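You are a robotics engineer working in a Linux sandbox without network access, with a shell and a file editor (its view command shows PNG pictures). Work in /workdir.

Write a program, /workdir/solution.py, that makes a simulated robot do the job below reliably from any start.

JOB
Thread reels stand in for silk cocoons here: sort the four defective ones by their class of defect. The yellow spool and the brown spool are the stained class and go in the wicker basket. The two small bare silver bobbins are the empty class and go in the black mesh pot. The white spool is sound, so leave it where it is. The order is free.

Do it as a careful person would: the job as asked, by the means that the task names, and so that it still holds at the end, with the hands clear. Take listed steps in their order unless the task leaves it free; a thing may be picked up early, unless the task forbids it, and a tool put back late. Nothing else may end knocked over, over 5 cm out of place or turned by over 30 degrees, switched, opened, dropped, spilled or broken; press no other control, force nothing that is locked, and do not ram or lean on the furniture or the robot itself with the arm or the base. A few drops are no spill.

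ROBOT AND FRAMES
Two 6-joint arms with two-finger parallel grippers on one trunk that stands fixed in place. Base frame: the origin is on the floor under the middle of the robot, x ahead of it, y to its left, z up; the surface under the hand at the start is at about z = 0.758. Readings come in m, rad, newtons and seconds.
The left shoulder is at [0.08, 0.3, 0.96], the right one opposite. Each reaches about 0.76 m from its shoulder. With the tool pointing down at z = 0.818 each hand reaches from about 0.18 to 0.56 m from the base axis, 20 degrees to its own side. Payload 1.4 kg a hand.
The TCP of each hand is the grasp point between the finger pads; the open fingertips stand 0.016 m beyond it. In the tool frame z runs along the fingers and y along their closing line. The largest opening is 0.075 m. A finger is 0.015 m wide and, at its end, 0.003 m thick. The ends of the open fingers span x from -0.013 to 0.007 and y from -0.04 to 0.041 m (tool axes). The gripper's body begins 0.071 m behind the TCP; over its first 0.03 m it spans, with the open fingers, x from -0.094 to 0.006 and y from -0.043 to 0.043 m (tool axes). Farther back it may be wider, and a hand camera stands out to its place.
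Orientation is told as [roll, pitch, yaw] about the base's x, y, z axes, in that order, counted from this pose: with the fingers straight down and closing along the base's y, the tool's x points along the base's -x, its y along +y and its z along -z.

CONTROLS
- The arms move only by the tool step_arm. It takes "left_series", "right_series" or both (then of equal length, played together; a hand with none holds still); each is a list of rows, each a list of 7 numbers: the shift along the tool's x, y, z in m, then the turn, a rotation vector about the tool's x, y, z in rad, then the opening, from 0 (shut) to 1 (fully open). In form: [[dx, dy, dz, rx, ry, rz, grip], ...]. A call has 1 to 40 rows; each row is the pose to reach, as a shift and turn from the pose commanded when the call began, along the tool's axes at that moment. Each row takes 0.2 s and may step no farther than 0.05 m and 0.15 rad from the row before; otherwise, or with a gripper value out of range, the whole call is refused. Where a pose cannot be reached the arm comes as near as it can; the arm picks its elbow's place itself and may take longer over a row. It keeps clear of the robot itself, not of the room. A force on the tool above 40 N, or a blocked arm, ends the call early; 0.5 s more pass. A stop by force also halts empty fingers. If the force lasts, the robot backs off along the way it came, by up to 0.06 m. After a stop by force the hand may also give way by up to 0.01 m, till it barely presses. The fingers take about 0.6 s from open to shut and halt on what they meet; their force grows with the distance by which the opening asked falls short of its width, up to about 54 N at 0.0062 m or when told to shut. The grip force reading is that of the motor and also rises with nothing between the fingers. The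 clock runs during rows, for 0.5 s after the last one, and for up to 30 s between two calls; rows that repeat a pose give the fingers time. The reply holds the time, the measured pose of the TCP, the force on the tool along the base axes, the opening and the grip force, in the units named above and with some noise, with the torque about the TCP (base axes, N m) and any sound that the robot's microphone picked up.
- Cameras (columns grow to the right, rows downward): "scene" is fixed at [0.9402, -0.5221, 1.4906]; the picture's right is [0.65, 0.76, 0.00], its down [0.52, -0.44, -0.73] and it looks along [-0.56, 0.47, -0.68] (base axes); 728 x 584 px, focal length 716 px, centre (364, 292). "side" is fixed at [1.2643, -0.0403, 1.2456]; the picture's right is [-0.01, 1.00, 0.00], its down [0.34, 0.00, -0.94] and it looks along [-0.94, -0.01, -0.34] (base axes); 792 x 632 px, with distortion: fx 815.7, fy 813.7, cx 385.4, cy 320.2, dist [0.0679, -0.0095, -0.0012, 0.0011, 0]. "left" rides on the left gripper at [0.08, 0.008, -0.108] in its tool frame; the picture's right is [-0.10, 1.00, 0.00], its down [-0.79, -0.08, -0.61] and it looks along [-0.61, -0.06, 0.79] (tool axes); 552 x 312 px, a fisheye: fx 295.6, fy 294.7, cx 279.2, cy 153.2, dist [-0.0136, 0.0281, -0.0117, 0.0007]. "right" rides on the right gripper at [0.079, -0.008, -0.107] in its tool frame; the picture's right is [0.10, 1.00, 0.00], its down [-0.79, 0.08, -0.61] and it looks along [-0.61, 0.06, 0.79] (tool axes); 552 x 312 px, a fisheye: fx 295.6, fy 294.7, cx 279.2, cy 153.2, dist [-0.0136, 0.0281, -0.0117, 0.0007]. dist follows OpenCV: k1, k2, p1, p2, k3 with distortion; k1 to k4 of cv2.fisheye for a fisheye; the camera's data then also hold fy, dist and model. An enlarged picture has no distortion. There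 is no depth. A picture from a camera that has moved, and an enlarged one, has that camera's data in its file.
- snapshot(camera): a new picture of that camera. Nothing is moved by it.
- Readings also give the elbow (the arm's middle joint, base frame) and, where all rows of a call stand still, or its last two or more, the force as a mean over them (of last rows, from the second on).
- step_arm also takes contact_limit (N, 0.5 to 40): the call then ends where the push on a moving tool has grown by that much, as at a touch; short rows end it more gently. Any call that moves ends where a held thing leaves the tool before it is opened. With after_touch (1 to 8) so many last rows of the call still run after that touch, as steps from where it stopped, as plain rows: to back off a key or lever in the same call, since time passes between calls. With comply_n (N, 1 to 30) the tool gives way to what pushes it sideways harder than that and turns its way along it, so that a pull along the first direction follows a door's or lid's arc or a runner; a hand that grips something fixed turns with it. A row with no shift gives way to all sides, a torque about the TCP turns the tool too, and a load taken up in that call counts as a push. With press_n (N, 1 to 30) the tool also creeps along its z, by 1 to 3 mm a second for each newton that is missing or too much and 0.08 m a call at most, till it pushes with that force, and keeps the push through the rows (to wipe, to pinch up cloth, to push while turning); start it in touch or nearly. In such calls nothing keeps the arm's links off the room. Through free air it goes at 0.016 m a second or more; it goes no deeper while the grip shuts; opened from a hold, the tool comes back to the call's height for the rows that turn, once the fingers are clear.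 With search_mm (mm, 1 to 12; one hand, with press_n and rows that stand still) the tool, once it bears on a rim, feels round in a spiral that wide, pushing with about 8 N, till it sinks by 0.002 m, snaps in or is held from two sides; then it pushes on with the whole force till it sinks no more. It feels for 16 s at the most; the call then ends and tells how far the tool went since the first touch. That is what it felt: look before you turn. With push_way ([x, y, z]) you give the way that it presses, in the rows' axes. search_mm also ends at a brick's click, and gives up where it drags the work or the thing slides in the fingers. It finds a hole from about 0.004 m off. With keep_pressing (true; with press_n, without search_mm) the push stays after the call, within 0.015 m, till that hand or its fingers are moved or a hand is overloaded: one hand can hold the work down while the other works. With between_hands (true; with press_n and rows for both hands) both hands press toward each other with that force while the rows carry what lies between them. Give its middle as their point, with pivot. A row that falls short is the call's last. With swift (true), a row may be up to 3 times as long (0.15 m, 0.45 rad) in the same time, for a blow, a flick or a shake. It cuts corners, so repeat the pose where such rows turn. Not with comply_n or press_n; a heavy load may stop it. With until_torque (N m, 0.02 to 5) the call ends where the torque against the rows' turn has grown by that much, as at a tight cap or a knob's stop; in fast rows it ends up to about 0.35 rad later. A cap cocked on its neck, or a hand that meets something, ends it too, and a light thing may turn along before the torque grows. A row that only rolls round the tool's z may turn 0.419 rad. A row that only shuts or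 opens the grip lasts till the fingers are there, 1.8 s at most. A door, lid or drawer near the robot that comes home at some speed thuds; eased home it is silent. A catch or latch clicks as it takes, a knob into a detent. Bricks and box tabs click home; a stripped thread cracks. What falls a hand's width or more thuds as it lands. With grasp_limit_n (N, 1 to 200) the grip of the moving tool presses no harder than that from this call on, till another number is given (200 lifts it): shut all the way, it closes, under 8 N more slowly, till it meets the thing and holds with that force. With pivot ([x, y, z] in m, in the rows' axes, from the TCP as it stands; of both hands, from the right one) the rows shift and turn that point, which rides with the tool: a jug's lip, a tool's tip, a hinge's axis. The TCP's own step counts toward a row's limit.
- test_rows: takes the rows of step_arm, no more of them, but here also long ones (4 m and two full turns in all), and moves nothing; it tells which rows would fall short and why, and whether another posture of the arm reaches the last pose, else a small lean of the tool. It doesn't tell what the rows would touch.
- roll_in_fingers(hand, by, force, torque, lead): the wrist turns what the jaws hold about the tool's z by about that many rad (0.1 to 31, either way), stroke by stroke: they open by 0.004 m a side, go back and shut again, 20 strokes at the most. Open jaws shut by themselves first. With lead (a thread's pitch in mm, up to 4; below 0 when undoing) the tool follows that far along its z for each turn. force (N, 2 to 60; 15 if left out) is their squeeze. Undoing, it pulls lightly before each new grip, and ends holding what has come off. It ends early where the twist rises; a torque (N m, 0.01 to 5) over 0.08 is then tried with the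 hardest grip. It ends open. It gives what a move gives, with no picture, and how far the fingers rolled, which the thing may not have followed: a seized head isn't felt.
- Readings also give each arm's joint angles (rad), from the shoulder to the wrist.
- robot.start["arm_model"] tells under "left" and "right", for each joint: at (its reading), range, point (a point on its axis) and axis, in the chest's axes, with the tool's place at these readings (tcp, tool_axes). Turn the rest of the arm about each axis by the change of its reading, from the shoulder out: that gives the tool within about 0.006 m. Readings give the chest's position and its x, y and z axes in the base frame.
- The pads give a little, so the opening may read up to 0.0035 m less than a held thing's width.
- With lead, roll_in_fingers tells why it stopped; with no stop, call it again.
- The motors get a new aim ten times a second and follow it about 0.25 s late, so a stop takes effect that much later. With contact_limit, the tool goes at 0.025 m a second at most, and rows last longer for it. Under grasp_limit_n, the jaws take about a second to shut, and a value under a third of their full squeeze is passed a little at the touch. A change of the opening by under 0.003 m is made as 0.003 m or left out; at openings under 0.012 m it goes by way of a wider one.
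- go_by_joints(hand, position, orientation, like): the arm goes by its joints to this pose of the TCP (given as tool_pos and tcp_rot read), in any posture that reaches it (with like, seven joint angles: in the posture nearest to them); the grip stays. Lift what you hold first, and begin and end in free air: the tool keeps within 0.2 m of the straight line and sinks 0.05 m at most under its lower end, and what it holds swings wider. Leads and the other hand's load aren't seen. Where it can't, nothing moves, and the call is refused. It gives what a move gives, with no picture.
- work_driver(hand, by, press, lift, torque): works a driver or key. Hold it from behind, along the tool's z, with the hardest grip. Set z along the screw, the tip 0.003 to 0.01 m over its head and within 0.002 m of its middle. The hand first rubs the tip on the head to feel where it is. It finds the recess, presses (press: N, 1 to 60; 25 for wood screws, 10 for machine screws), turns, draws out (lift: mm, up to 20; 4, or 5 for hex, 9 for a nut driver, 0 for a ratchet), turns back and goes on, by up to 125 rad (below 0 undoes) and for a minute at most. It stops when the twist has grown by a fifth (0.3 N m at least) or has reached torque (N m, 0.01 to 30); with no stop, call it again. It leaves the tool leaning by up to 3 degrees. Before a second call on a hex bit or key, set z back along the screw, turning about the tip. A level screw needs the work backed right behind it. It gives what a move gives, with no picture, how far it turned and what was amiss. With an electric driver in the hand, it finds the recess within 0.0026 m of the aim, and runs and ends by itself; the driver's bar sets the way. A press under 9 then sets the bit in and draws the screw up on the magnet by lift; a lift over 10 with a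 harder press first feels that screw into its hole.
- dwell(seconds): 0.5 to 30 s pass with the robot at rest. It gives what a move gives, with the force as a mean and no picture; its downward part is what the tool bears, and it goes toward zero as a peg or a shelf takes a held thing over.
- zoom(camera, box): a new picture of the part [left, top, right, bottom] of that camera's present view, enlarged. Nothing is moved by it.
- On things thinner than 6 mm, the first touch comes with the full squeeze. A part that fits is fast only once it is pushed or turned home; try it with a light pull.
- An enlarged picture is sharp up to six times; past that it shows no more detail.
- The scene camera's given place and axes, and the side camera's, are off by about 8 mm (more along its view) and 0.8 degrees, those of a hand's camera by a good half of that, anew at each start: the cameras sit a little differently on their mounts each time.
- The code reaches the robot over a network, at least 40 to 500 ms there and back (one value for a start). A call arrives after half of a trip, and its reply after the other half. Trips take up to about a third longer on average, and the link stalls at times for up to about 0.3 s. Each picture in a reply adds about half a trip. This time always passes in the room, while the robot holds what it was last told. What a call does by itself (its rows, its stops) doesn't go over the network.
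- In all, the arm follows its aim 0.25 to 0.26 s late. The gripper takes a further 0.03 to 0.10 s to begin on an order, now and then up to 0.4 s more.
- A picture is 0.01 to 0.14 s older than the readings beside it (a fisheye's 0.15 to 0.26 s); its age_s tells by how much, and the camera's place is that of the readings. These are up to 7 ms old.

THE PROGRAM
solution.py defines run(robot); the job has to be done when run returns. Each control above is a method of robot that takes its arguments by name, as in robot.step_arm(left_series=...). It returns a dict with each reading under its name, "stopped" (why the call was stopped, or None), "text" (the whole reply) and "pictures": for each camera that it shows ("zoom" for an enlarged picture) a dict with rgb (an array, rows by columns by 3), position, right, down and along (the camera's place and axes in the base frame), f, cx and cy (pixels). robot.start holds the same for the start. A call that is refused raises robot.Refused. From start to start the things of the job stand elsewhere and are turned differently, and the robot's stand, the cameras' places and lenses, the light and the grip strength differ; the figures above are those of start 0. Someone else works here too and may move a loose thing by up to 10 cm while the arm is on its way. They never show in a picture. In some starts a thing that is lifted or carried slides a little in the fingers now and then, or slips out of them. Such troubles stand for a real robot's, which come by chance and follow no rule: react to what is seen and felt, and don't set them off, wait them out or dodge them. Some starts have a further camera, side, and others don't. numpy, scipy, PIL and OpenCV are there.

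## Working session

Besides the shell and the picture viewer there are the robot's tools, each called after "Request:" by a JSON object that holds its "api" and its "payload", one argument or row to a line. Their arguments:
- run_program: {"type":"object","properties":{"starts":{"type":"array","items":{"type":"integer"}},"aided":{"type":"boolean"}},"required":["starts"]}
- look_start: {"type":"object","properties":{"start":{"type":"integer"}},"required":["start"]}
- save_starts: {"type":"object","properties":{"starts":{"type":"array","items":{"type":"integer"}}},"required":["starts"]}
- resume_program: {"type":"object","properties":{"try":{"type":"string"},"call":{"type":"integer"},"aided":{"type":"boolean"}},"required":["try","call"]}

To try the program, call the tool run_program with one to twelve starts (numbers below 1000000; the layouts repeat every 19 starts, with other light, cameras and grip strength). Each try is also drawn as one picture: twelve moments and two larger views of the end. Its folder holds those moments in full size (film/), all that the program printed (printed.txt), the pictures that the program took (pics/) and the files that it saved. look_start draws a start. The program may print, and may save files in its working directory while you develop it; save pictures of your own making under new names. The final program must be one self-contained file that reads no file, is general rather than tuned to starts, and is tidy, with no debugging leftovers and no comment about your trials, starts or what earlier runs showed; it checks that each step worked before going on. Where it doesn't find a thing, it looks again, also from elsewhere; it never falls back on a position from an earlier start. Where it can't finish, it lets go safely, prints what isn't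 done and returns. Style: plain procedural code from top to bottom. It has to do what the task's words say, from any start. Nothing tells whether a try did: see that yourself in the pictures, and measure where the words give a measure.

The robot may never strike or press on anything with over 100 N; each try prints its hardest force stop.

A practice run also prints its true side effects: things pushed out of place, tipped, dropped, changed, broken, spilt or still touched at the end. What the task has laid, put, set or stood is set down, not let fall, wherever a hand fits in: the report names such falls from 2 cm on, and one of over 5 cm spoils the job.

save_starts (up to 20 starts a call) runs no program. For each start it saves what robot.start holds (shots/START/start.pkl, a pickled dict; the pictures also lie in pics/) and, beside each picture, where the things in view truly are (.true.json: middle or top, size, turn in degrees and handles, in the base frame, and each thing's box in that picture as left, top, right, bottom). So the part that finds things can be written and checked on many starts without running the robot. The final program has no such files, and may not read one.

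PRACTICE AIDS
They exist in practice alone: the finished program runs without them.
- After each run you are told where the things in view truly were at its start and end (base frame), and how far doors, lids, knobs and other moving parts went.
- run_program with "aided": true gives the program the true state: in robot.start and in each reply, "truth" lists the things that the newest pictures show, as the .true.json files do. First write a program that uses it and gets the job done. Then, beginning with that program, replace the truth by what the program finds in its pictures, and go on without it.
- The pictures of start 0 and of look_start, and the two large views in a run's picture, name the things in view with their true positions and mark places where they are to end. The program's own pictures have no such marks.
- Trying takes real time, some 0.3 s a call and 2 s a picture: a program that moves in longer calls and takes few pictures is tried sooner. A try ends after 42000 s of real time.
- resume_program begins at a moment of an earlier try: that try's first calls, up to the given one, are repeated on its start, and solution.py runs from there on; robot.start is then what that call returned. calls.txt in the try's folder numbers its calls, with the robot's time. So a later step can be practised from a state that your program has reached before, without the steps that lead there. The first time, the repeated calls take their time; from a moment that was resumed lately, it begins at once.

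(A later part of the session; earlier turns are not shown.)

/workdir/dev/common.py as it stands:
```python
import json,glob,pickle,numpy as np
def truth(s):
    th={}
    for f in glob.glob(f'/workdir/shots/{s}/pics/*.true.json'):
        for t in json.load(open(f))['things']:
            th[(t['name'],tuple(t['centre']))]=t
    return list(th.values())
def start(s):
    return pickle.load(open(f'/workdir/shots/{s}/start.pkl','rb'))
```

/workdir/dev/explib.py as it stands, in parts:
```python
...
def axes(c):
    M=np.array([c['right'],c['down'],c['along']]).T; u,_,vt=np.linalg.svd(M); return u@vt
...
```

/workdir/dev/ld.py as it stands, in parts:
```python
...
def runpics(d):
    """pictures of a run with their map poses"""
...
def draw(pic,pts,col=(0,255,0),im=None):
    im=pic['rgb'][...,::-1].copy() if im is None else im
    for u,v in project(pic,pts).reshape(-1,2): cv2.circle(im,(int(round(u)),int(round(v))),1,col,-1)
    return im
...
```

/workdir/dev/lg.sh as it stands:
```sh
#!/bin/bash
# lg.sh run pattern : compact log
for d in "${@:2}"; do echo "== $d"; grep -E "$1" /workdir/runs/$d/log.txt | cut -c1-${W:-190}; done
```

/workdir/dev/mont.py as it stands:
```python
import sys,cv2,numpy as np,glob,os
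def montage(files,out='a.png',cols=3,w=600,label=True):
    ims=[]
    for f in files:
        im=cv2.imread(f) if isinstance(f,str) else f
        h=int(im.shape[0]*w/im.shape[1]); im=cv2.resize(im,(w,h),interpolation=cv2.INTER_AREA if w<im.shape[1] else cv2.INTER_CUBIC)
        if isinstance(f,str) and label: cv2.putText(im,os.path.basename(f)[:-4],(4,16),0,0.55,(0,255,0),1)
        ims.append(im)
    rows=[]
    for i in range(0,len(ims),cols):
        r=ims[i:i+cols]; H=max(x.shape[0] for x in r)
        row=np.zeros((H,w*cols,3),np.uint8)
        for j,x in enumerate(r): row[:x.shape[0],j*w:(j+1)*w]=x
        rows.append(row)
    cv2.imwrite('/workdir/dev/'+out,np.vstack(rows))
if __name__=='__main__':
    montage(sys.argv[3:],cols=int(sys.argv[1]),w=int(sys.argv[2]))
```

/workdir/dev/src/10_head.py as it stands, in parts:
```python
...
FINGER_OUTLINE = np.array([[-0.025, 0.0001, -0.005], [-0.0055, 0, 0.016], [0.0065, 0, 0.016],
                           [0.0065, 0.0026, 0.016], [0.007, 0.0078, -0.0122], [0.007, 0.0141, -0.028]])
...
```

Request:
{"api": "run_program", "payload": {
  "starts": [20,22,23,24,25,26,28,31],
  "aided": true
}}

```text
start 20: the program ran to its end; ended at 301 s after 172 calls; force stops 0; side effects: none; picture: runs/017_start20/film.png
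truly, at the start (base frame, m): empty bobbin middle [0.558, -0.104, 0.764], turned -35.0 degrees; pen pot middle [0.552, -0.02, 0.807], turned 93.0 degrees; empty bobbin middle [0.403, -0.078, 0.764], turned 104.0 degrees; brown thread spool middle [0.451, -0.084, 0.779], turned 126.0 degrees; finished-work basket middle [0.595, 0.245, 0.808], turned -49.0 degrees; yellow thread spool middle [0.414, -0.223, 0.779], turned 80.0 degrees; white thread spool middle [0.614, -0.11, 0.779], turned 5.0 degrees; middle table drawer middle [0.511, -0.2, 0.666], slid to 0.0 (shut 0.0, open 0.24); right table drawer middle [0.511, -0.48, 0.666], slid to 0.0 (shut 0.0, open 0.24); yellow marking chalk middle [0.567, -0.578, 0.761], turned -140.0 degrees; cut ankara piece middle [0.763, -0.257, 0.758], its own corners [[0.663, -0.182, 0.758], [0.664, -0.329, 0.758], [0.86, -0.329, 0.758], [0.859, -0.181, 0.759]], 100% lying open; mobile phone middle [0.735, -0.115, 0.762], turned -86.0 degrees; quilted lining piece middle [0.762, -0.426, 0.759], its own corners [[0.666, -0.346, 0.758], [0.658, -0.494, 0.758], [0.856, -0.505, 0.759], [0.863, -0.356, 0.759]], 100% lying open
truly, at the end (base frame, m): empty bobbin middle [0.547, -0.032, 0.768], turned -133.0 degrees; pen pot middle [0.552, -0.02, 0.807], turned 93.0 degrees; empty bobbin middle [0.563, -0.022, 0.768], turned 90.0 degrees; brown thread spool middle [0.542, 0.254, 0.787], turned -161.0 degrees; finished-work basket middle [0.595, 0.245, 0.808], turned -49.0 degrees; yellow thread spool middle [0.652, 0.18, 0.787], turned 86.0 degrees; white thread spool middle [0.614, -0.11, 0.779], turned 5.0 degrees; yellow marking chalk middle [0.567, -0.578, 0.761], turned -140.0 degrees; right table drawer middle [0.511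, -0.48, 0.666], slid to 0.0 (shut 0.0, open 0.24)
truly, parts that move: middle table drawer slides from 0 (shut) to 240 (open) mm: 0 at the start, 0 to 0 on the way, 0 at the end; right table drawer slides from 0 (shut) to 240 (open) mm: 0 at the start, 0 to 0 on the way, 0 at the end; stitch length lever turns from 30 (shut) to -28 (open) degrees: 22 at the start, 22 to 22 on the way, 22 at the end; winder spindle turns from 0 (shut) to 360 (open) degrees: 0 at the start, 0 to 0 on the way, 0 at the end; hand wheel turns from 0 (shut) to 360 (open) degrees: -0 at the start, -0 to -0 on the way, -0 at the end; bobbin winder lever turns from 0 (shut) to 50 (open) degrees: 0 at the start, 0 to 0 on the way, 0 at the end; hand crank turns from 0 (shut) to 360 (open) degrees: -0 at the start, -0 to -0 on the way, -0 at the end; needle bar slides from -3 (shut) to 29 (open) mm: 7.7 at the start, 7.7 to 7.7 on the way, 7.7 at the end
Looking again: fake slip
Looking again: the stained spool slipped out of the fingers
Looking again: fake slip
Looking again: the stained spool slipped out of the fingers

start 22: the program ran to its end; ended at 366 s after 221 calls; force stops 0; side effects: none; picture: runs/017_start22/film.png
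truly, at the start (base frame, m): empty bobbin middle [0.589, -0.075, 0.764], turned 126.0 degrees; pen pot middle [0.634, 0.04, 0.807], turned -19.0 degrees; empty bobbin middle [0.56, -0.123, 0.764], turned 157.0 degrees; brown thread spool middle [0.509, -0.073, 0.779], turned -170.0 degrees; finished-work basket middle [0.611, 0.256, 0.808], turned -171.0 degrees; yellow thread spool middle [0.524, -0.338, 0.779], turned 80.0 degrees; white thread spool middle [0.572, -0.283, 0.779], turned -54.0 degrees; middle table drawer middle [0.561, -0.2, 0.666], slid to 0.0 (shut 0.0, open 0.24); right table drawer middle [0.561, -0.48, 0.666], slid to 0.0 (shut 0.0, open 0.24); yellow marking chalk middle [0.617, -0.578, 0.761], turned -140.0 degrees; cut ankara piece middle [0.813, -0.257, 0.758], its own corners [[0.713, -0.182, 0.758], [0.714, -0.329, 0.758], [0.91, -0.329, 0.758], [0.909, -0.181, 0.759]], 100% lying open; mobile phone middle [0.785, -0.115, 0.762], turned -86.0 degrees
truly, at the end (base frame, m): empty bobbin middle [0.652, 0.027, 0.771], turned 30.0 degrees; pen pot middle [0.634, 0.04, 0.807], turned -19.0 degrees; empty bobbin middle [0.638, 0.038, 0.768], turned 130.0 degrees; brown thread spool middle [0.675, 0.269, 0.787], turned -116.0 degrees; finished-work basket middle [0.611, 0.256, 0.808], turned -171.0 degrees; yellow thread spool middle [0.54, 0.228, 0.787], turned 118.0 degrees; white thread spool middle [0.572, -0.283, 0.779], turned -54.0 degrees; yellow marking chalk middle [0.617, -0.578, 0.761], turned -140.0 degrees; right table drawer middle [0.561, -0.48, 0.666], slid to 0.0 (shut 0.0, open 0.24)
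truly, parts that move: middle table drawer slides from 0 (shut) to 240 (open) mm: 0 at the start, 0 to 0 on the way, 0 at the end; right table drawer slides from 0 (shut) to 240 (open) mm: 0 at the start, 0 to 0 on the way, 0 at the end; stitch length lever turns from 30 (shut) to -28 (open) degrees: 22 at the start, 22 to 22 on the way, 22 at the end; winder spindle turns from 0 (shut) to 360 (open) degrees: 0 at the start, 0 to 0 on the way, 0 at the end; needle bar slides from -3 (shut) to 29 (open) mm: 7.7 at the start, 7.7 to 7.7 on the way, 7.7 at the end; foot pressure screw turns from -180 (shut) to 180 (open) degrees: 0 at the start, 0 to 0 on the way, 0 at the end; hand wheel turns from 0 (shut) to 360 (open) degrees: -0 at the start, -0 to -0 on the way, -0 at the end; bobbin winder lever turns from 0 (shut) to 50 (open) degrees: 0 at the start, 0 to 0 on the way, 0 at the end
Looking again: fake slip
Looking again: the stained spool slipped out of the fingers
Looking again: fake slip
Looking again: the bobbin slipped out of the fingers
Looking again: the bobbin is not to be seen where it was

start 23: the program ran to its end; ended at 441 s after 240 calls; force stops 0; side effects: none; picture: runs/017_start23/film.png
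truly, at the start (base frame, m): empty bobbin middle [0.517, -0.34, 0.764], turned 164.0 degrees; pen pot middle [0.677, -0.078, 0.807], turned -123.0 degrees; empty bobbin middle [0.539, -0.095, 0.764], turned 90.0 degrees; brown thread spool middle [0.517, -0.201, 0.779], turned 170.0 degrees; finished-work basket middle [0.584, 0.194, 0.808], turned 109.0 degrees; yellow thread spool middle [0.506, -0.42, 0.779], turned 129.0 degrees; white thread spool middle [0.677, -0.318, 0.779], turned 31.0 degrees; right table drawer middle [0.561, -0.58, 0.666], slid to 0.0 (shut 0.0, open 0.24); yellow marking chalk middle [0.617, -0.678, 0.761], turned -140.0 degrees
truly, at the end (base frame, m): empty bobbin middle [0.654, -0.091, 0.768], turned 33.0 degrees; pen pot middle [0.677, -0.078, 0.807], turned -123.0 degrees; empty bobbin middle [0.688, -0.065, 0.768], turned -71.0 degrees; brown thread spool middle [0.623, 0.148, 0.787], turned -171.0 degrees; finished-work basket middle [0.585, 0.195, 0.808], turned 110.0 degrees; yellow thread spool middle [0.565, 0.19, 0.787], turned -93.0 degrees; white thread spool middle [0.677, -0.318, 0.779], turned 31.0 degrees; right table drawer middle [0.561, -0.58, 0.666], slid to 0.0 (shut 0.0, open 0.24); yellow marking chalk middle [0.617, -0.678, 0.761], turned -140.0 degrees; left table drawer middle [0.561, 0.7, 0.666], slid to 0.0 (shut 0.0, open 0.24)
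truly, parts that move: right table drawer slides from 0 (shut) to 240 (open) mm: 0 at the start, 0 to 0 on the way, 0 at the end; left table drawer slides from 0 (shut) to 240 (open) mm: 0 at the start, 0 to 0 on the way, 0 at the end; middle table drawer slides from 0 (shut) to 240 (open) mm: 0 at the start, 0 to 0 on the way, 0 at the end; stitch length lever turns from 30 (shut) to -28 (open) degrees: 22 at the start, 22 to 22 on the way, 22 at the end; winder spindle turns from 0 (shut) to 360 (open) degrees: 0 at the start, 0 to 0 on the way, 0 at the end; hand wheel turns from 0 (shut) to 360 (open) degrees: -0 at the start, -0 to -0 on the way, -0 at the end; foot pressure screw turns from -180 (shut) to 180 (open) degrees: 0 at the start, 0 to 0 on the way, 0 at the end; presser foot slides from 0 (shut) to 10 (open) mm: 1 at the start, 1 to 1 on the way, 1 at the end
Looking again: fake slip
Looking again: the stained spool slipped out of the fingers
Looking again: fake slip
Looking again: the bobbin slipped out of the fingers

start 24: the program ran to its end; ended at 351 s after 221 calls; force stops 0; side effects: none; picture: runs/017_start24/film.png
truly, at the start (base frame, m): empty bobbin middle [0.481, -0.13, 0.764], turned -129.0 degrees; pen pot middle [0.6, 0.027, 0.807], turned -174.0 degrees; empty bobbin middle [0.513, -0.031, 0.764], turned 103.0 degrees; brown thread spool middle [0.5, 0.093, 0.779], turned -92.0 degrees; finished-work basket middle [0.571, 0.331, 0.808], turned -15.0 degrees; yellow thread spool middle [0.483, -0.222, 0.779], turned -11.0 degrees; white thread spool middle [0.566, -0.157, 0.779], turned -105.0 degrees; middle table drawer middle [0.561, -0.2, 0.666], slid to 0.0 (shut 0.0, open 0.24); right table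 drawer middle [0.561, -0.48, 0.666], slid to 0.0 (shut 0.0, open 0.24); yellow marking chalk middle [0.617, -0.578, 0.761], turned -140.0 degrees; cut ankara piece middle [0.813, -0.257, 0.758], its own corners [[0.713, -0.182, 0.758], [0.714, -0.329, 0.758], [0.91, -0.329, 0.758], [0.909, -0.181, 0.759]], 100% lying open; mobile phone middle [0.785, -0.115, 0.762], turned -86.0 degrees; quilted lining piece middle [0.812, -0.426, 0.759], its own corners [[0.716, -0.346, 0.758], [0.708, -0.494, 0.758], [0.906, -0.505, 0.759], [0.913, -0.356, 0.759]], 100% lying open
truly, at the end (base frame, m): empty bobbin middle [0.585, 0.035, 0.768], turned -90.0 degrees; pen pot middle [0.6, 0.027, 0.807], turned -174.0 degrees; empty bobbin middle [0.614, 0.031, 0.771], turned -140.0 degrees; brown thread spool middle [0.625, 0.32, 0.787], turned -79.0 degrees; finished-work basket middle [0.571, 0.331, 0.808], turned -15.0 degrees; yellow thread spool middle [0.543, 0.333, 0.779], turned -14.0 degrees; white thread spool middle [0.566, -0.157, 0.779], turned -105.0 degrees; yellow marking chalk middle [0.617, -0.578, 0.761], turned -140.0 degrees; right table drawer middle [0.561, -0.48, 0.666], slid to 0.0 (shut 0.0, open 0.24)
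truly, parts that move: middle table drawer slides from 0 (shut) to 240 (open) mm: 0 at the start, 0 to 0 on the way, 0 at the end; right table drawer slides from 0 (shut) to 240 (open) mm: 0 at the start, 0 to 0 on the way, 0 at the end; stitch length lever turns from 30 (shut) to -28 (open) degrees: 22 at the start, 22 to 22 on the way, 22 at the end; hand crank turns from 0 (shut) to 360 (open) degrees: -0 at the start, -0 to -0 on the way, -0 at the end; hand wheel turns from 0 (shut) to 360 (open) degrees: -0 at the start, -0 to -0 on the way, -0 at the end; winder spindle turns from 0 (shut) to 360 (open) degrees: 0 at the start, 0 to 0 on the way, 0 at the end; presser foot slides from 0 (shut) to 10 (open) mm: 1 at the start, 1 to 1 on the way, 1 at the end
Looking again: fake slip
Looking again: the stained spool slipped out of the fingers
Looking again: fake slip
Looking again: the stained spool slipped out of the fingers
Looking again: the bobbin is not where it was

start 25: the program ran to its end; ended at 384 s after 239 calls; force stops 0; side effects: none; picture: runs/017_start25/film.png
truly, at the start (base frame, m): empty bobbin middle [0.483, -0.413, 0.764], turned 21.0 degrees; pen pot middle [0.574, -0.137, 0.807], turned -167.0 degrees; empty bobbin middle [0.392, -0.266, 0.764], turned -75.0 degrees; brown thread spool middle [0.496, -0.182, 0.779], turned 12.0 degrees; finished-work basket middle [0.623, 0.122, 0.808], turned -106.0 degrees; yellow thread spool middle [0.466, -0.264, 0.779], turned -72.0 degrees; white thread spool middle [0.593, -0.256, 0.779], turned -29.0 degrees; right table drawer middle [0.511, -0.58, 0.666], slid to 0.0 (shut 0.0, open 0.24); yellow marking chalk middle [0.567, -0.678, 0.761], turned -140.0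 degrees
truly, at the end (base frame, m): empty bobbin middle [0.593, -0.157, 0.771], turned 97.0 degrees; pen pot middle [0.576, -0.151, 0.807], turned -163.0 degrees; empty bobbin middle [0.577, -0.138, 0.771], turned 168.0 degrees; brown thread spool middle [0.617, 0.168, 0.787], turned 61.0 degrees; finished-work basket middle [0.623, 0.122, 0.808], turned -106.0 degrees; yellow thread spool middle [0.589, 0.086, 0.787], turned -38.0 degrees; white thread spool middle [0.593, -0.256, 0.779], turned -29.0 degrees; right table drawer middle [0.511, -0.58, 0.666], slid to 0.0 (shut 0.0, open 0.24); yellow marking chalk middle [0.567, -0.678, 0.761], turned -140.0 degrees; left table drawer middle [0.511, 0.7, 0.666], slid to 0.0 (shut 0.0, open 0.24)
truly, parts that move: right table drawer slides from 0 (shut) to 240 (open) mm: 0 at the start, 0 to 0 on the way, 0 at the end; left table drawer slides from 0 (shut) to 240 (open) mm: 0 at the start, 0 to 0 on the way, 0 at the end; middle table drawer slides from 0 (shut) to 240 (open) mm: 0 at the start, 0 to 0 on the way, 0 at the end; hand crank turns from 0 (shut) to 360 (open) degrees: -0 at the start, -0 to -0 on the way, -0 at the end; stitch length lever turns from 30 (shut) to -28 (open) degrees: 22 at the start, 22 to 22 on the way, 22 at the end; hand wheel turns from 0 (shut) to 360 (open) degrees: -0 at the start, -0 to -0 on the way, -0 at the end; winder spindle turns from 0 (shut) to 360 (open) degrees: 0 at the start, 0 to 0 on the way, 0 at the end; bobbin winder lever turns from 0 (shut) to 50 (open) degrees: 0 at the start, 0 to 0 on the way, 0 at the end
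Looking again: fake slip
Looking again: the stained spool slipped out of the fingers
Looking again: fake slip
Looking again: the stained spool slipped out of the fingers

start 26: the program ran to its end; ended at 355 s after 225 calls; force stops 0; side effects: none; picture: runs/017_start26/film.png
truly, at the start (base frame, m): empty bobbin middle [0.42, -0.133, 0.764], turned 68.0 degrees; pen pot middle [0.58, -0.129, 0.807], turned -81.0 degrees; empty bobbin middle [0.443, -0.218, 0.764], turned 152.0 degrees; brown thread spool middle [0.499, -0.058, 0.779], turned 157.0 degrees; finished-work basket middle [0.52, 0.287, 0.808], turned 26.0 degrees; yellow thread spool middle [0.523, -0.463, 0.779], turned -105.0 degrees; white thread spool middle [0.598, -0.388, 0.779], turned 84.0 degrees; middle table drawer middle [0.511, -0.3, 0.666], slid to 0.0 (shut 0.0, open 0.24); mobile phone middle [0.735, -0.215, 0.762], turned -86.0 degrees; right table drawer middle [0.511, -0.58, 0.666], slid to 0.0 (shut 0.0, open 0.24); cut ankara piece middle [0.763, -0.357, 0.758], its own corners [[0.663, -0.282, 0.758], [0.664, -0.429, 0.758], [0.86, -0.429, 0.758], [0.859, -0.281, 0.759]], 100% lying open; yellow marking chalk middle [0.567, -0.678, 0.761], turned -140.0 degrees; quilted lining piece middle [0.762, -0.526, 0.759], its own corners [[0.666, -0.446, 0.758], [0.658, -0.594, 0.758], [0.856, -0.605, 0.759], [0.863, -0.456, 0.759]], 100% lying open
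truly, at the end (base frame, m): empty bobbin middle [0.583, -0.131, 0.771], turned 76.0 degrees; pen pot middle [0.58, -0.129, 0.807], turned -81.0 degrees; empty bobbin middle [0.586, -0.149, 0.771], turned -8.0 degrees; brown thread spool middle [0.586, 0.337, 0.787], turned -140.0 degrees; finished-work basket middle [0.52, 0.287, 0.808], turned 26.0 degrees; yellow thread spool middle [0.539, 0.304, 0.787], turned 0.0 degrees; white thread spool middle [0.598, -0.388, 0.779], turned 84.0 degrees; right table drawer middle [0.511, -0.58, 0.666], slid to 0.0 (shut 0.0, open 0.24); yellow marking chalk middle [0.567, -0.678, 0.761], turned -140.0 degrees; left table drawer middle [0.511, 0.7, 0.666], slid to 0.0 (shut 0.0, open 0.24)
truly, parts that move: middle table drawer slides from 0 (shut) to 240 (open) mm: 0 at the start, 0 to 0 on the way, 0 at the end; right table drawer slides from 0 (shut) to 240 (open) mm: 0 at the start, 0 to 0 on the way, 0 at the end; left table drawer slides from 0 (shut) to 240 (open) mm: 0 at the start, 0 to 0 on the way, 0 at the end; stitch length lever turns from 30 (shut) to -28 (open) degrees: 22 at the start, 22 to 22 on the way, 22 at the end; needle bar slides from -3 (shut) to 29 (open) mm: 7.7 at the start, 7.7 to 7.7 on the way, 7.7 at the end; foot pressure screw turns from -180 (shut) to 180 (open) degrees: 0 at the start, 0 to 0 on the way, 0 at the end; presser foot slides from 0 (shut) to 10 (open) mm: 1 at the start, 1 to 1 on the way, 1 at the end; hand crank turns from 0 (shut) to 360 (open) degrees: -0 at the start, -0 to -0 on the way, -0 at the end
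Looking again: fake slip
Looking again: the stained spool slipped out of the fingers
Looking again: fake slip
Looking again: the bobbin slipped out of the fingers
Not done: 1 bobbin not in the pot.

start 28: the program ran to its end; ended at 687 s after 434 calls; force stops 0; side effects: none; picture: runs/017_start28/film.png
truly, at the start (base frame, m): empty bobbin middle [0.548, -0.103, 0.764], turned 3.0 degrees; pen pot middle [0.694, -0.014, 0.807], turned -143.0 degrees; empty bobbin middle [0.467, -0.264, 0.764], turned 99.0 degrees; brown thread spool middle [0.545, -0.165, 0.779], turned 131.0 degrees; finished-work basket middle [0.587, 0.255, 0.808], turned 135.0 degrees; yellow thread spool middle [0.596, -0.323, 0.779], turned 166.0 degrees; white thread spool middle [0.581, -0.274, 0.779], turned 26.0 degrees; middle table drawer middle [0.511, -0.25, 0.666], slid to 0.0 (shut 0.0, open 0.24); right table drawer middle [0.511, -0.53, 0.666], slid to 0.0 (shut 0.0, open 0.24); mobile phone middle [0.735, -0.165, 0.762], turned -86.0 degrees; yellow marking chalk middle [0.567, -0.628, 0.761], turned -140.0 degrees; cut ankara piece middle [0.763, -0.307, 0.758], its own corners [[0.663, -0.232, 0.758], [0.664, -0.379, 0.758], [0.86, -0.379, 0.758], [0.859, -0.231, 0.759]], 100% lying open; quilted lining piece middle [0.762, -0.476, 0.759], its own corners [[0.666, -0.396, 0.758], [0.658, -0.544, 0.758], [0.856, -0.555, 0.759], [0.863, -0.406, 0.759]], 100% lying open
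truly, at the end (base frame, m): empty bobbin middle [0.679, 0.004, 0.771], turned -135.0 degrees; pen pot middle [0.694, -0.014, 0.807], turned -143.0 degrees; empty bobbin middle [0.487, -0.266, 0.767], turned 97.0 degrees; brown thread spool middle [0.644, 0.215, 0.779], turned -125.0 degrees; finished-work basket middle [0.587, 0.255, 0.808], turned 135.0 degrees; yellow thread spool middle [0.553, 0.263, 0.787], turned -26.0 degrees; white thread spool middle [0.581, -0.274, 0.779], turned 26.0 degrees; yellow marking chalk middle [0.567, -0.628, 0.761], turned -140.0 degrees; right table drawer middle [0.511, -0.53, 0.666], slid to 0.0 (shut 0.0, open 0.24); left table drawer middle [0.511, 0.75, 0.666], slid to 0.0 (shut 0.0, open 0.24)
truly, parts that move: middle table drawer slides from 0 (shut) to 240 (open) mm: 0 at the start, 0 to 0 on the way, 0 at the end; right table drawer slides from 0 (shut) to 240 (open) mm: 0 at the start, 0 to 0 on the way, 0 at the end; left table drawer slides from 0 (shut) to 240 (open) mm: 0 at the start, 0 to 0 on the way, 0 at the end; stitch length lever turns from 30 (shut) to -28 (open) degrees: 22 at the start, 22 to 22 on the way, 22 at the end; hand wheel turns from 0 (shut) to 360 (open) degrees: -0 at the start, -0 to -0 on the way, -0 at the end; hand crank turns from 0 (shut) to 360 (open) degrees: -0 at the start, -0 to -0 on the way, -0 at the end; winder spindle turns from 0 (shut) to 360 (open) degrees: 0 at the start, 0 to 0 on the way, 0 at the end; bobbin winder lever turns from 0 (shut) to 50 (open) degrees: 0 at the start, 0 to 0 on the way, 0 at the end
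Looking again: fake slip
Looking again: the bobbin slipped out of the fingers
Looking again: fake slip
Looking again: the stained spool slipped out of the fingers
Looking again: the bobbin is not to be seen where it was
Looking again: the bobbin is not to be seen where it was
Looking again: the bobbin is not to be seen where it was
Looking again: the bobbin is not to be seen where it was
Not done: 1 bobbin not in the pot.

start 31: the program ran to its end; ended at 318 s after 183 calls; force stops 0; side effects: none; picture: runs/017_start31/film.png
truly, at the start (base frame, m): empty bobbin middle [0.486, -0.246, 0.764], turned 180.0 degrees; pen pot middle [0.65, -0.057, 0.807], turned 20.0 degrees; empty bobbin middle [0.509, -0.177, 0.764], turned 43.0 degrees; brown thread spool middle [0.513, -0.081, 0.779], turned 12.0 degrees; finished-work basket middle [0.6, 0.241, 0.809], turned 77.0 degrees; yellow thread spool middle [0.492, -0.338, 0.779], turned 140.0 degrees; white thread spool middle [0.601, -0.195, 0.779], turned -18.0 degrees; middle table drawer middle [0.511, -0.25, 0.666], slid to 0.0 (shut 0.0, open 0.24); right table drawer middle [0.511, -0.53, 0.666], slid to 0.0 (shut 0.0, open 0.24); yellow marking chalk middle [0.567, -0.628, 0.761], turned -140.0 degrees; mobile phone middle [0.735, -0.165, 0.762], turned -86.0 degrees; cut ankara piece middle [0.763, -0.307, 0.758], its own corners [[0.663, -0.232, 0.758], [0.664, -0.379, 0.758], [0.86, -0.379, 0.758], [0.859, -0.231, 0.759]], 100% lying open; quilted lining piece middle [0.762, -0.476, 0.759], its own corners [[0.666, -0.396, 0.758], [0.658, -0.544, 0.758], [0.856, -0.555, 0.759], [0.863, -0.406, 0.759]], 100% lying open
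truly, at the end (base frame, m): empty bobbin middle [0.652, -0.033, 0.771], turned 143.0 degrees; pen pot middle [0.65, -0.057, 0.807], turned 20.0 degrees; empty bobbin middle [0.638, -0.043, 0.768], turned 20.0 degrees; brown thread spool middle [0.58, 0.233, 0.788], turned 47.0 degrees; finished-work basket middle [0.6, 0.241, 0.809], turned 77.0 degrees; yellow thread spool middle [0.641, 0.293, 0.788], turned -103.0 degrees; white thread spool middle [0.601, -0.195, 0.779], turned -18.0 degrees; yellow marking chalk middle [0.567, -0.628, 0.761], turned -140.0 degrees; right table drawer middle [0.511, -0.53, 0.666], slid to 0.0 (shut 0.0, open 0.24); left table drawer middle [0.511, 0.75, 0.666], slid to 0.0 (shut 0.0, open 0.24)
truly, parts that move: middle table drawer slides from 0 (shut) to 240 (open) mm: 0 at the start, 0 to 0 on the way, 0 at the end; right table drawer slides from 0 (shut) to 240 (open) mm: 0 at the start, 0 to 0 on the way, 0 at the end; left table drawer slides from 0 (shut) to 240 (open) mm: 0 at the start, 0 to 0 on the way, 0 at the end; stitch length lever turns from 30 (shut) to -28 (open) degrees: 22 at the start, 22 to 22 on the way, 22 at the end; hand crank turns from 0 (shut) to 360 (open) degrees: -0 at the start, -0 to -0 on the way, -0 at the end; winder spindle turns from 0 (shut) to 360 (open) degrees: 0 at the start, 0 to 0 on the way, 0 at the end; hand wheel turns from 0 (shut) to 360 (open) degrees: -0 at the start, -0 to -0 on the way, -0 at the end; needle bar slides from -3 (shut) to 29 (open) mm: 7.7 at the start, 7.7 to 7.7 on the way, 7.7 at the end
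Looking again: fake slip
Looking again: the stained spool slipped out of the fingers
Looking again: fake slip
Looking again: the stained spool slipped out of the fingers
```

```bash
cd /workdir/dev; W=170 ./lg.sh 'TRUTH|SETBACK|FAKE|^plan|^sight.*bobbin|^found|^survey' 017_start28 | tail -60
```

```text
   TRUTH yellow thread spool [0.472 0.021 0.824] -110.0
   TRUTH yellow thread spool [0.465 0.019 0.812] -109.0
   TRUTH yellow thread spool [0.465 0.019 0.79 ] -109.0
   TRUTH yellow thread spool [0.467 0.021 0.78 ] -109.0
survey [0.5824 0.2503 2.3654] [ 0.689 -0.02   0.758] 0.56 [('st', [0.46, 0.014, 0.78], '', ''), ('st', [0.64, 0.211, 0.78], 'S', 'L'), ('wh', [0.579, -0.282, 0.779], '', 
plan stained spool [0.46  0.014 0.78 ] ('left', 15, 0, 0.052000000000000005, (1.2), (3.6))
   TRUTH yellow thread spool [0.463 0.026 0.794] -101.0
   TRUTH yellow thread spool [0.465 0.024 0.805] -101.0
   TRUTH yellow thread spool [0.461 0.027 0.914] -101.0
   TRUTH yellow thread spool [0.546 0.26  0.918] -27.0
   TRUTH yellow thread spool [0.554 0.261 0.827] -26.0
   TRUTH yellow thread spool [0.553 0.263 0.801] -26.0
   TRUTH yellow thread spool [0.553 0.263 0.788] -26.0
survey [ 0.5824  0.2505 -0.7764] [ 0.689 -0.02   0.758] 0.56 [('st', [0.543, 0.259, 0.788], 'S', ''), ('st', [0.64, 0.211, 0.78], 'S', 'L'), ('wh', [0.579, -0.282, 0.779]
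plan bobbin [ 0.348 -0.367  0.768] ('right', 15, 350, 0.036000000000000004, (3.3), (6.6))
sight right bobbin doubt 0.075 None
SETBACK the bobbin is not to be seen where it was
survey [0.5825 0.2505 2.3664] [ 0.689 -0.02   0.758] 0.56 [('st', [0.543, 0.259, 0.788], 'S', ''), ('st', [0.64, 0.211, 0.78], 'S', 'L'), ('wh', [0.579, -0.282, 0.779], '
sight right bobbin doubt 0.008 ('dev', ([1. , 0.1, 0.6]), 'axis', ([ 0.247,  0.969, -0.001]), '0.83', 'bobbin', 0.0)
found right {'kind': 'bobbin', 'centre': ([ 0.3385, -0.3714,  0.768 ]), 'axis': ([ 0.2473,  0.9689, -0.    ]), 'sorted': False, 'stain': 0.0}
plan bobbin [ 0.339 -0.371  0.768] ('right', 15, 270, 0.044, (4.5), (7.8))
sight right bobbin doubt 0.075 None
SETBACK the bobbin is not to be seen where it was
survey [0.5823 0.2504 2.3677] [ 0.689 -0.02   0.758] 0.56 [('st', [0.543, 0.259, 0.788], 'S', ''), ('st', [0.64, 0.211, 0.78], 'S', 'L'), ('wh', [0.579, -0.282, 0.779], '
sight right bobbin doubt 0.008 ('dev', ([ 0. ,  0.2, -1.8]), 'axis', ([0.235, 0.972, 0.007]), '0.85', 'bobbin', 0.0)
found right {'kind': 'bobbin', 'centre': ([ 0.3342, -0.3708,  0.768 ]), 'axis': ([0.2349, 0.972 , 0.    ]), 'sorted': False, 'stain': 0.0}
plan bobbin [ 0.334 -0.371  0.768] ('right', 15, 91, 0.044, (4.5), (7.8))
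sight right bobbin doubt 0.075 None
SETBACK the bobbin is not to be seen where it was
survey [0.5824 0.2505 2.3667] [ 0.689 -0.02   0.758] 0.56 [('st', [0.543, 0.259, 0.788], 'S', ''), ('st', [0.64, 0.211, 0.78], 'S', 'L'), ('wh', [0.579, -0.282, 0.779], '
sight right bobbin doubt 0.008 ('dev', ([-4.2,  1.1, -5.1]), 'axis', ([0.239, 0.971, 0.006]), '0.70', 'bobbin', 0.0)
sight right bobbin doubt 0.008 ('dev', ([0.3, 0.2, 3.6]), 'axis', ([ 0.052,  0.998, -0.023]), '0.75', 'bobbin', 0.0)
sight right bobbin doubt 0.008 None
sight scene bobbin doubt 0.008 ('dev', ([-3. , -4.7,  9.1]), 'axis', ([-0.251,  0.968, -0.013]), '0.72', 'bobbin', 0.0)
sight scene bobbin doubt 0.008 None
sight scene bobbin doubt 0.008 None
sight scene bobbin doubt 0.008 None
sight scene bobbin doubt 0.008 None
sight scene bobbin doubt 0.008 None
sight right bobbin doubt 0.008 None
sight right bobbin doubt 0.008 ('dev', ([-4.3, -2.1, -2.4]), 'axis', ([-0.513,  0.858,  0.031]), '0.85', 'bobbin', 0.0)
found right {'kind': 'bobbin', 'centre': ([ 0.3319, -0.074 ,  0.768 ]), 'axis': ([-0.5134,  0.8581,  0.    ]), 'sorted': False, 'stain': 0.0}
plan bobbin [ 0.332 -0.074  0.768] ('right', 15, 351, 0.036000000000000004, (3.3), (6.6))
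sight right bobbin doubt 0.075 None
SETBACK the bobbin is not to be seen where it was
survey [0.5824 0.2503 2.3654] [ 0.689 -0.02   0.758] 0.56 [('st', [0.543, 0.259, 0.788], 'S', ''), ('st', [0.64, 0.211, 0.78], 'S', 'L'), ('wh', [0.579, -0.282, 0.779], '
sight scene bobbin doubt 0.008 None
sight scene bobbin doubt 0.008 None
sight scene bobbin doubt 0.008 None
sight right bobbin doubt 0.008 None
sight right bobbin doubt 0.008 None
sight right bobbin doubt 0.008 None
sight right bobbin doubt 0.008 None
sight right bobbin doubt 0.008 None
sight right bobbin doubt 0.008 None
sight right bobbin doubt 0.008 None
sight right bobbin doubt 0.008 None
sight left bobbin doubt 0.008 ('dev', ([-9.1,  8.9, -1. ]), 'axis', ([ 0.39 ,  0.919, -0.054]), '0.80', 'bobbin', 0.0)
found left {'kind': 'bobbin', 'centre': ([0.6876, 0.0255, 0.768 ]), 'axis': ([ 0.3907,  0.9205, -0.    ]), 'sorted': False, 'stain': 0.0}
plan bobbin [0.688 0.026 0.768] None
```

```bash
cd /workdir/dev; grep -n -B14 -A3 'TRUTH pen pot' ../runs/017_start25/log.txt | cut -c1-200 | tail -60; W=220 ./lg.sh 'TRUTH|SETBACK|FAKE|^plan|^found' 017_start25
```

```text
1-   TRUTH empty bobbin [ 0.483 -0.413  0.764] 21.0
2:   TRUTH pen pot [ 0.574 -0.137  0.807] -167.0
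3-   TRUTH empty bobbin [ 0.392 -0.266  0.764] -75.0
4-   TRUTH brown thread spool [ 0.496 -0.182  0.779] 12.0
5-   TRUTH finished-work basket [0.623 0.122 0.808] -106.0
--
296-pot [ 7.   2.  -0.9] 0.54 tilt 25
297-  [call 103 pic 44 zoom {'camera': 'right', 'box': [212.0, 63.0, 346.0, 197.0]}]
298-  fit bobbin 0.98 aside 13.0
299-  fit bobbin 0.67 aside 13.1
300-  fit None 0.63 aside 14.4
301-  fit bobbin 0.78 aside 13.1
302-sight right bobbin doubt 0.015 ('dev', ([ -0.3, -13.7,   0.6]), 'axis', ([-0.162, -0.048,  0.986]), '0.98', 'bobbin', 0.0)
303-   TRUTH empty bobbin [ 0.57  -0.153  0.872] 33.0
304-step right 172.5 [ 0.5652 -0.1555  0.8856] F [-6.1, -1.6, -0.2] w 0.018  
305-   TRUTH empty bobbin [ 0.576 -0.151  0.86 ] 33.0
306-step right 173.7 [ 0.5708 -0.1538  0.8728] F [-1.0, -1.3, 0.7] w 0.018  
307-   TRUTH empty bobbin [ 0.571 -0.152  0.831] 33.0
308-step right 175.1 [ 0.5661 -0.1549  0.8444] F [3.0, 1.1, 0.7] w 0.018  
309-   TRUTH empty bobbin [ 0.589 -0.15   0.771] 101.0
310:   TRUTH pen pot [ 0.572 -0.144  0.807] -163.0
311-step right 176.3 [ 0.5659 -0.1542  0.8443] F [1.1, 0.1, 0.0] w 0.0342  
312-step right 177.9 [ 0.5653 -0.154   0.8746] F [-0.7, -1.1, -1.4] w 0.0342  
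313-step right 178.9 [ 0.5659 -0.1545  0.8828] F [1.3, 1.1, -2.3] w 0.0342  
--
442-  [call 160 pic 63 zoom {'camera': 'right', 'box': [212.0, 63.0, 346.0, 197.0]}]
443-  fit bobbin 0.95 aside 13.3
444-  fit None 0.68 aside 8.0
445-  fit bobbin 0.67 aside 13.5
446-  fit None 0.69 aside 10.6
447-  fit bobbin 0.61 aside 13.5
448-sight right bobbin doubt 0.015 ('dev', ([  0.9, -13.5,  -0.7]), 'axis', ([-0.193, -0.052,  0.98 ]), '0.95', 'bobbin', 0.0)
449-   TRUTH empty bobbin [ 0.575 -0.158  0.868] -56.0
450-step right 262.4 [ 0.571  -0.1604  0.8794] F [-14.3, -3.9, -1.4] w 0.018  
451-   TRUTH empty bobbin [ 0.577 -0.157  0.857] -56.0
452-step right 263.7 [ 0.573  -0.1601  0.8686] F [-0.2, -0.1, 1.2] w 0.018  
453-   TRUTH empty bobbin [ 0.577 -0.157  0.833] -56.0
454-step right 265.1 [ 0.5733 -0.1599  0.844 ] F [0.1, -0.8, 1.3] w 0.018  
455-   TRUTH empty bobbin [ 0.593 -0.157  0.771] 97.0
456:   TRUTH pen pot [ 0.576 -0.151  0.807] -163.0
457-   TRUTH empty bobbin [ 0.577 -0.138  0.771] 168.0
458-step right 266.3 [ 0.5721 -0.1598  0.84  ] F [1.0, 0.0, 1.4] w 0.0342  
459-step right 267.9 [ 0.5713 -0.16    0.8708] F [-3.1, -0.4, -1.9] w 0.0342  
== 017_start25
   TRUTH empty bobbin [ 0.483 -0.413  0.764] 21.0
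   TRUTH pen pot [ 0.574 -0.137  0.807] -167.0
   TRUTH empty bobbin [ 0.392 -0.266  0.764] -75.0
   TRUTH brown thread spool [ 0.496 -0.182  0.779] 12.0
   TRUTH finished-work basket [0.623 0.122 0.808] -106.0
   TRUTH yellow thread spool [ 0.466 -0.264  0.779] -72.0
   TRUTH white thread spool [ 0.593 -0.256  0.779] -29.0
plan stained spool [ 0.465 -0.279  0.78 ] ('right', 45, 0, 0.052000000000000005, (2.3), (13.1))
   TRUTH yellow thread spool [ 0.466 -0.266  0.779] -71.0
   TRUTH yellow thread spool [ 0.466 -0.279  0.78 ] -69.0
   TRUTH yellow thread spool [ 0.461 -0.279  0.798] -69.0
FAKE SLIP [0.4697, -0.2813, 0.9086]
   TRUTH yellow thread spool [ 0.469 -0.274  0.779] -64.0
SETBACK fake slip
SETBACK the stained spool slipped out of the fingers
plan stained spool [ 0.468 -0.289  0.78 ] ('right', 45, 0, 0.052000000000000005, (2.3), (13.2))
   TRUTH yellow thread spool [ 0.468 -0.288  0.78 ] -70.0
   TRUTH yellow thread spool [ 0.461 -0.288  0.797] -70.0
   TRUTH yellow thread spool [ 0.46  -0.288  0.905] -70.0
FAKE SLIP [0.469, -0.2194, 0.9149]
   TRUTH yellow thread spool [ 0.457 -0.279  0.783] -66.0
SETBACK fake slip
   TRUTH yellow thread spool [ 0.463 -0.302  0.779] -78.0
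SETBACK the stained spool slipped out of the fingers
plan stained spool [ 0.462 -0.317  0.78 ] ('right', 45, 0, 0.052000000000000005, (2.3), (13.2))
   TRUTH yellow thread spool [ 0.463 -0.314  0.78 ] -74.0
   TRUTH yellow thread spool [ 0.458 -0.314  0.795] -74.0
   TRUTH yellow thread spool [ 0.458 -0.314  0.902] -74.0
   TRUTH yellow thread spool [0.454 0.196 0.822] -35.0
   TRUTH yellow thread spool [0.449 0.195 0.808] -34.0
   TRUTH yellow thread spool [0.448 0.194 0.784] -34.0
   TRUTH yellow thread spool [0.453 0.201 0.78 ] -34.0
   TRUTH yellow thread spool [0.456 0.205 0.78 ] -34.0
plan bobbin [ 0.482 -0.428  0.764] ('right', 15, 0, 0.044, (1.2), (3.6))
   TRUTH empty bobbin [ 0.476 -0.423  0.764] 0.0
   TRUTH empty bobbin [ 0.47  -0.422  0.791] 0.0
   TRUTH empty bobbin [ 0.477 -0.424  0.807] 0.0
   TRUTH empty bobbin [ 0.475 -0.424  0.83 ] 0.0
   TRUTH empty bobbin [ 0.569 -0.155  0.907] 33.0
   TRUTH empty bobbin [ 0.566 -0.155  0.898] 33.0
   TRUTH empty bobbin [ 0.57  -0.153  0.872] 33.0
   TRUTH empty bobbin [ 0.576 -0.151  0.86 ] 33.0
   TRUTH empty bobbin [ 0.571 -0.152  0.831] 33.0
   TRUTH empty bobbin [ 0.589 -0.15   0.771] 101.0
   TRUTH pen pot [ 0.572 -0.144  0.807] -163.0
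plan stained spool [0.456 0.189 0.78 ] ('left', 25, 0, 0.052000000000000005, (1.6), (4.6))
   TRUTH yellow thread spool [0.452 0.207 0.795] -35.0
   TRUTH yellow thread spool [0.455 0.206 0.808] -35.0
   TRUTH yellow thread spool [0.456 0.206 0.903] -35.0
   TRUTH yellow thread spool [0.575 0.091 0.912] -38.0
   TRUTH navy thread spool [0.95  0.082 0.968] -90.0
   TRUTH bobbin winder lever [0.981 0.038 0.954] None
   TRUTH yellow thread spool [0.582 0.089 0.824] -38.0
   TRUTH yellow thread spool [0.585 0.087 0.799] -38.0
   TRUTH yellow thread spool [0.588 0.086 0.788] -38.0
plan bobbin [ 0.39  -0.281  0.764] ('right', 15, -15, 0.044, (1.7), (4.1))
   TRUTH empty bobbin [ 0.388 -0.278  0.764] -82.0
   TRUTH empty bobbin [ 0.381 -0.279  0.795] -82.0
   TRUTH empty bobbin [ 0.382 -0.279  0.844] -82.0
   TRUTH empty bobbin [ 0.569 -0.169  0.906] -57.0
   TRUTH empty bobbin [ 0.568 -0.163  0.896] -56.0
   TRUTH empty bobbin [ 0.575 -0.158  0.868] -56.0
   TRUTH empty bobbin [ 0.577 -0.157  0.857] -56.0
   TRUTH empty bobbin [ 0.577 -0.157  0.833] -56.0
   TRUTH empty bobbin [ 0.593 -0.157  0.771] 97.0
   TRUTH pen pot [ 0.576 -0.151  0.807] -163.0
   TRUTH empty bobbin [ 0.577 -0.138  0.771] 168.0
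plan stained spool [ 0.495 -0.197  0.78 ] ('right', 40, 0, 0.052000000000000005, (2.1), (13.1))
   TRUTH brown thread spool [ 0.496 -0.184  0.779] 13.0
   TRUTH brown thread spool [ 0.498 -0.195  0.78 ] 14.0
   TRUTH brown thread spool [ 0.494 -0.196  0.804] 14.0
   TRUTH brown thread spool [ 0.494 -0.196  0.817] 14.0
   TRUTH brown thread spool [ 0.485 -0.094  0.821] 37.0
   TRUTH brown thread spool [ 0.486 -0.092  0.816] 37.0
   TRUTH brown thread spool [ 0.491 -0.089  0.8  ] 38.0
   TRUTH brown thread spool [ 0.484 -0.092  0.793] 38.0
   TRUTH brown thread spool [ 0.486 -0.091  0.78 ] 38.0
   TRUTH brown thread spool [ 0.491 -0.089  0.779] 38.0
plan stained spool [ 0.49  -0.104  0.78 ] ('left', 25, 0, 0.052000000000000005, (2.3), (5.1))
   TRUTH brown thread spool [ 0.489 -0.086  0.793] 37.0
   TRUTH brown thread spool [ 0.469 -0.068  0.917] 37.0
   TRUTH brown thread spool [0.596 0.174 0.914] 62.0
   TRUTH brown thread spool [0.609 0.171 0.824] 62.0
   TRUTH brown thread spool [0.614 0.17  0.808] 62.0
   TRUTH brown thread spool [0.607 0.171 0.792] 62.0
   TRUTH brown thread spool [0.609 0.171 0.797] 62.0
   TRUTH brown thread spool [0.614 0.17  0.794] 62.0
   TRUTH brown thread spool [0.617 0.168 0.788] 61.0
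```

```bash
cd /workdir/dev; grep -n -B1 'calibrate' ../runs/017_start25/log.txt | cut -c1-200; echo; grep -h '^calibrate' ../runs/01[0-7]_*/log.txt | awk '{print}' | sed 's/before.*//' | sort -t't' -k4 | python3 -c "
import sys,re,numpy as np
R=[]
for l in sys.stdin:
    n=[float(x) for x in re.findall(r'-?\d+\.?\d*',l)]
    R.append(n)
R=np.array(R); print(len(R)); o=np.argsort(R[:,3]); print(R[o][:25]); print(np.abs(R[:,:3]).max(0), R[:,:3].std(0))
"; ls ../runs/017_start25/pics | head -20
```

```text
51-  [call 16 pic 11 zoom {'camera': 'right', 'box': [174.0, 42.0, 385.0, 252.0]}]
52:calibrate right [  0.6 -10.9  -8.4] support 0.42 before 0.00
--
110-  [call 35 pic 19 zoom {'camera': 'right', 'box': [174.0, 42.0, 385.0, 252.0]}]
111:calibrate right [  0.5 -10.9  -8.3] support 0.40 before 0.00
--
171-  [call 55 pic 27 zoom {'camera': 'right', 'box': [174.0, 41.0, 385.0, 252.0]}]
172:calibrate right [ -0.  -11.1  -7.5] support 0.40 before 0.00
--
248-  [call 84 pic 37 zoom {'camera': 'right', 'box': [183.0, 50.0, 376.0, 243.0]}]
249:calibrate right [  0.5 -11.2  -8.3] support 0.40 before 0.00
--
321-  [call 114 pic 46 zoom {'camera': 'left', 'box': [173.0, 42.0, 384.0, 253.0]}]
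322:calibrate left [-5.3  1.1  5.1] support 0.97 before 0.00
--
398-  [call 144 pic 56 zoom {'camera': 'right', 'box': [183.0, 50.0, 376.0, 244.0]}]
399:calibrate right [  0.3 -11.2  -8.1] support 0.42 before 0.00
--
472-  [call 172 pic 66 zoom {'camera': 'right', 'box': [174.0, 41.0, 385.0, 252.0]}]
473:calibrate right [  0.4 -10.8  -8.2] support 0.40 before 0.00

88
[[  0.4  -10.8   -8.2    0.4 ]
 [  0.5  -10.9   -8.3    0.4 ]
 [  0.5  -11.2   -8.3    0.4 ]
 [ -0.   -11.1   -7.5    0.4 ]
 [  0.3  -11.2   -8.1    0.42]
 [  0.6  -10.9   -8.4    0.42]
 [ -0.1    0.     0.3    0.79]
 [ -0.4   -0.1    0.6    0.81]
 [ -3.2   -0.9    2.2    0.81]
 [ -0.1    0.     0.     0.81]
 [ -0.3    0.     0.5    0.82]
 [  0.    -0.4   -7.5    0.83]
 [  2.7    1.4   -3.2    0.83]
 [  6.3   -1.2  -10.4    0.88]
 [  0.2   -0.    -0.3    0.88]
 [  3.3    1.7   -4.     0.88]
 [ -6.     2.6    1.7    0.9 ]
 [ -6.2   -1.2   -3.8    0.9 ]
 [  3.7   -1.6   -7.2    0.9 ]
 [  4.1    5.3   -2.8    0.9 ]
 [ -5.5   -1.8    6.4    0.92]
 [  5.9   -4.5   -4.3    0.92]
 [  6.6   -3.9  -10.2    0.93]
 [  6.8   -0.6   -3.8    0.93]
 [  0.7    6.3   -1.9    0.93]]
[ 8.  11.2 10.4] [3.80439271 3.83778719 4.91912682]
000_left.json
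000_left.png
000_right.json
000_right.png
000_scene.json
000_scene.png
000_side.json
000_side.png
006_scene.json
006_scene.png
007_zoom.json
007_zoom.png
008_zoom.json
008_zoom.png
009_zoom.json
009_zoom.png
010_scene.json
010_scene.png
011_zoom.json
011_zoom.png
```

```bash
cd /workdir/dev; cat ld.py; cat ../runs/017_start25/pics/016_zoom.json; ls ../runs/017_start25/pics | sed -n 20,34p
```

```text
import glob,time,pickle,sys
for _f in sorted(glob.glob('/workdir/dev/src/*.py')): exec(compile(open(_f).read(),_f,'exec'))
from common import truth,start
from mont import montage
np.set_printoptions(precision=3,suppress=True,linewidth=170)
def prep(c,on_hand=False,cast=None):
    c=dict(c); c['axes']=camera_axes(c); c['on_hand']=on_hand; c['enlarged']=False; c['cast']=cast or colour_cast(c); return c
NAME={'yellow thread spool':'stained spool','brown thread spool':'stained spool','white thread spool':'white spool','empty bobbin':'bobbin'}
def runpics(d):
    """pictures of a run with their map poses"""
    import os
    d=d if d.startswith('/') else '/workdir/runs/'+d
    fs=[f for f in sorted(glob.glob(d+'/pics/*.png'),key=lambda f:int(os.path.basename(f).split('_')[0])) if not os.path.basename(f).startswith('000_')]
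    out=[]
    for r in pickle.load(open(d+'/pics.pkl','rb')):
        r=dict(r); r['file']=fs[r['n']-1]; r['rgb']=cv2.imread(r['file'])[...,::-1].copy(); out.append(r)
    return out
def draw(pic,pts,col=(0,255,0),im=None):
    im=pic['rgb'][...,::-1].copy() if im is None else im
    for u,v in project(pic,pts).reshape(-1,2): cv2.circle(im,(int(round(u)),int(round(v))),1,col,-1)
    return im
def trace(*a): pass
011_zoom.png
012_zoom.json
012_zoom.png
013_zoom.json
013_zoom.png
014_zoom.json
014_zoom.png
015_zoom.json
015_zoom.png
018_zoom.json
018_zoom.png
019_zoom.json
019_zoom.png
021_zoom.json
021_zoom.pngcat: ../runs/017_start25/pics/016_zoom.json: No such file or directory
```

View /workdir/runs/017_start25/pics/016_zoom.png

```text
The path /workdir/runs/017_start25/pics/016_zoom.png does not exist. Please provide a valid path.
```

```bash
cd /workdir/dev; python3 - <<'E'
from ld import *
P=runpics('017_start25')
ims=[]
for p in P:
    if p['n'] in (11,46):
        print(p['file'],p['rgb'].shape)
        hand=p['camera']; position,axes=p['tool'][hand]; w=p['width'][hand]
        pts=[]
        for side in (-1,1):
            c=(FINGER_OUTLINE+[0,w/2,0])*[1,side,1]
            for a,b in zip(c[:-1],c[1:]): pts+=list(np.linspace(a,b,12))
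        pts=position+np.array(pts)@axes.T
        ims.append(cv2.resize(draw(p,pts),(600,600)))
cv2.imwrite('a.png',np.hstack(ims))
E
```

```text
/workdir/runs/017_start25/pics/018_zoom.png (552, 552, 3)
/workdir/runs/017_start25/pics/135_zoom.png (552, 552, 3)
```

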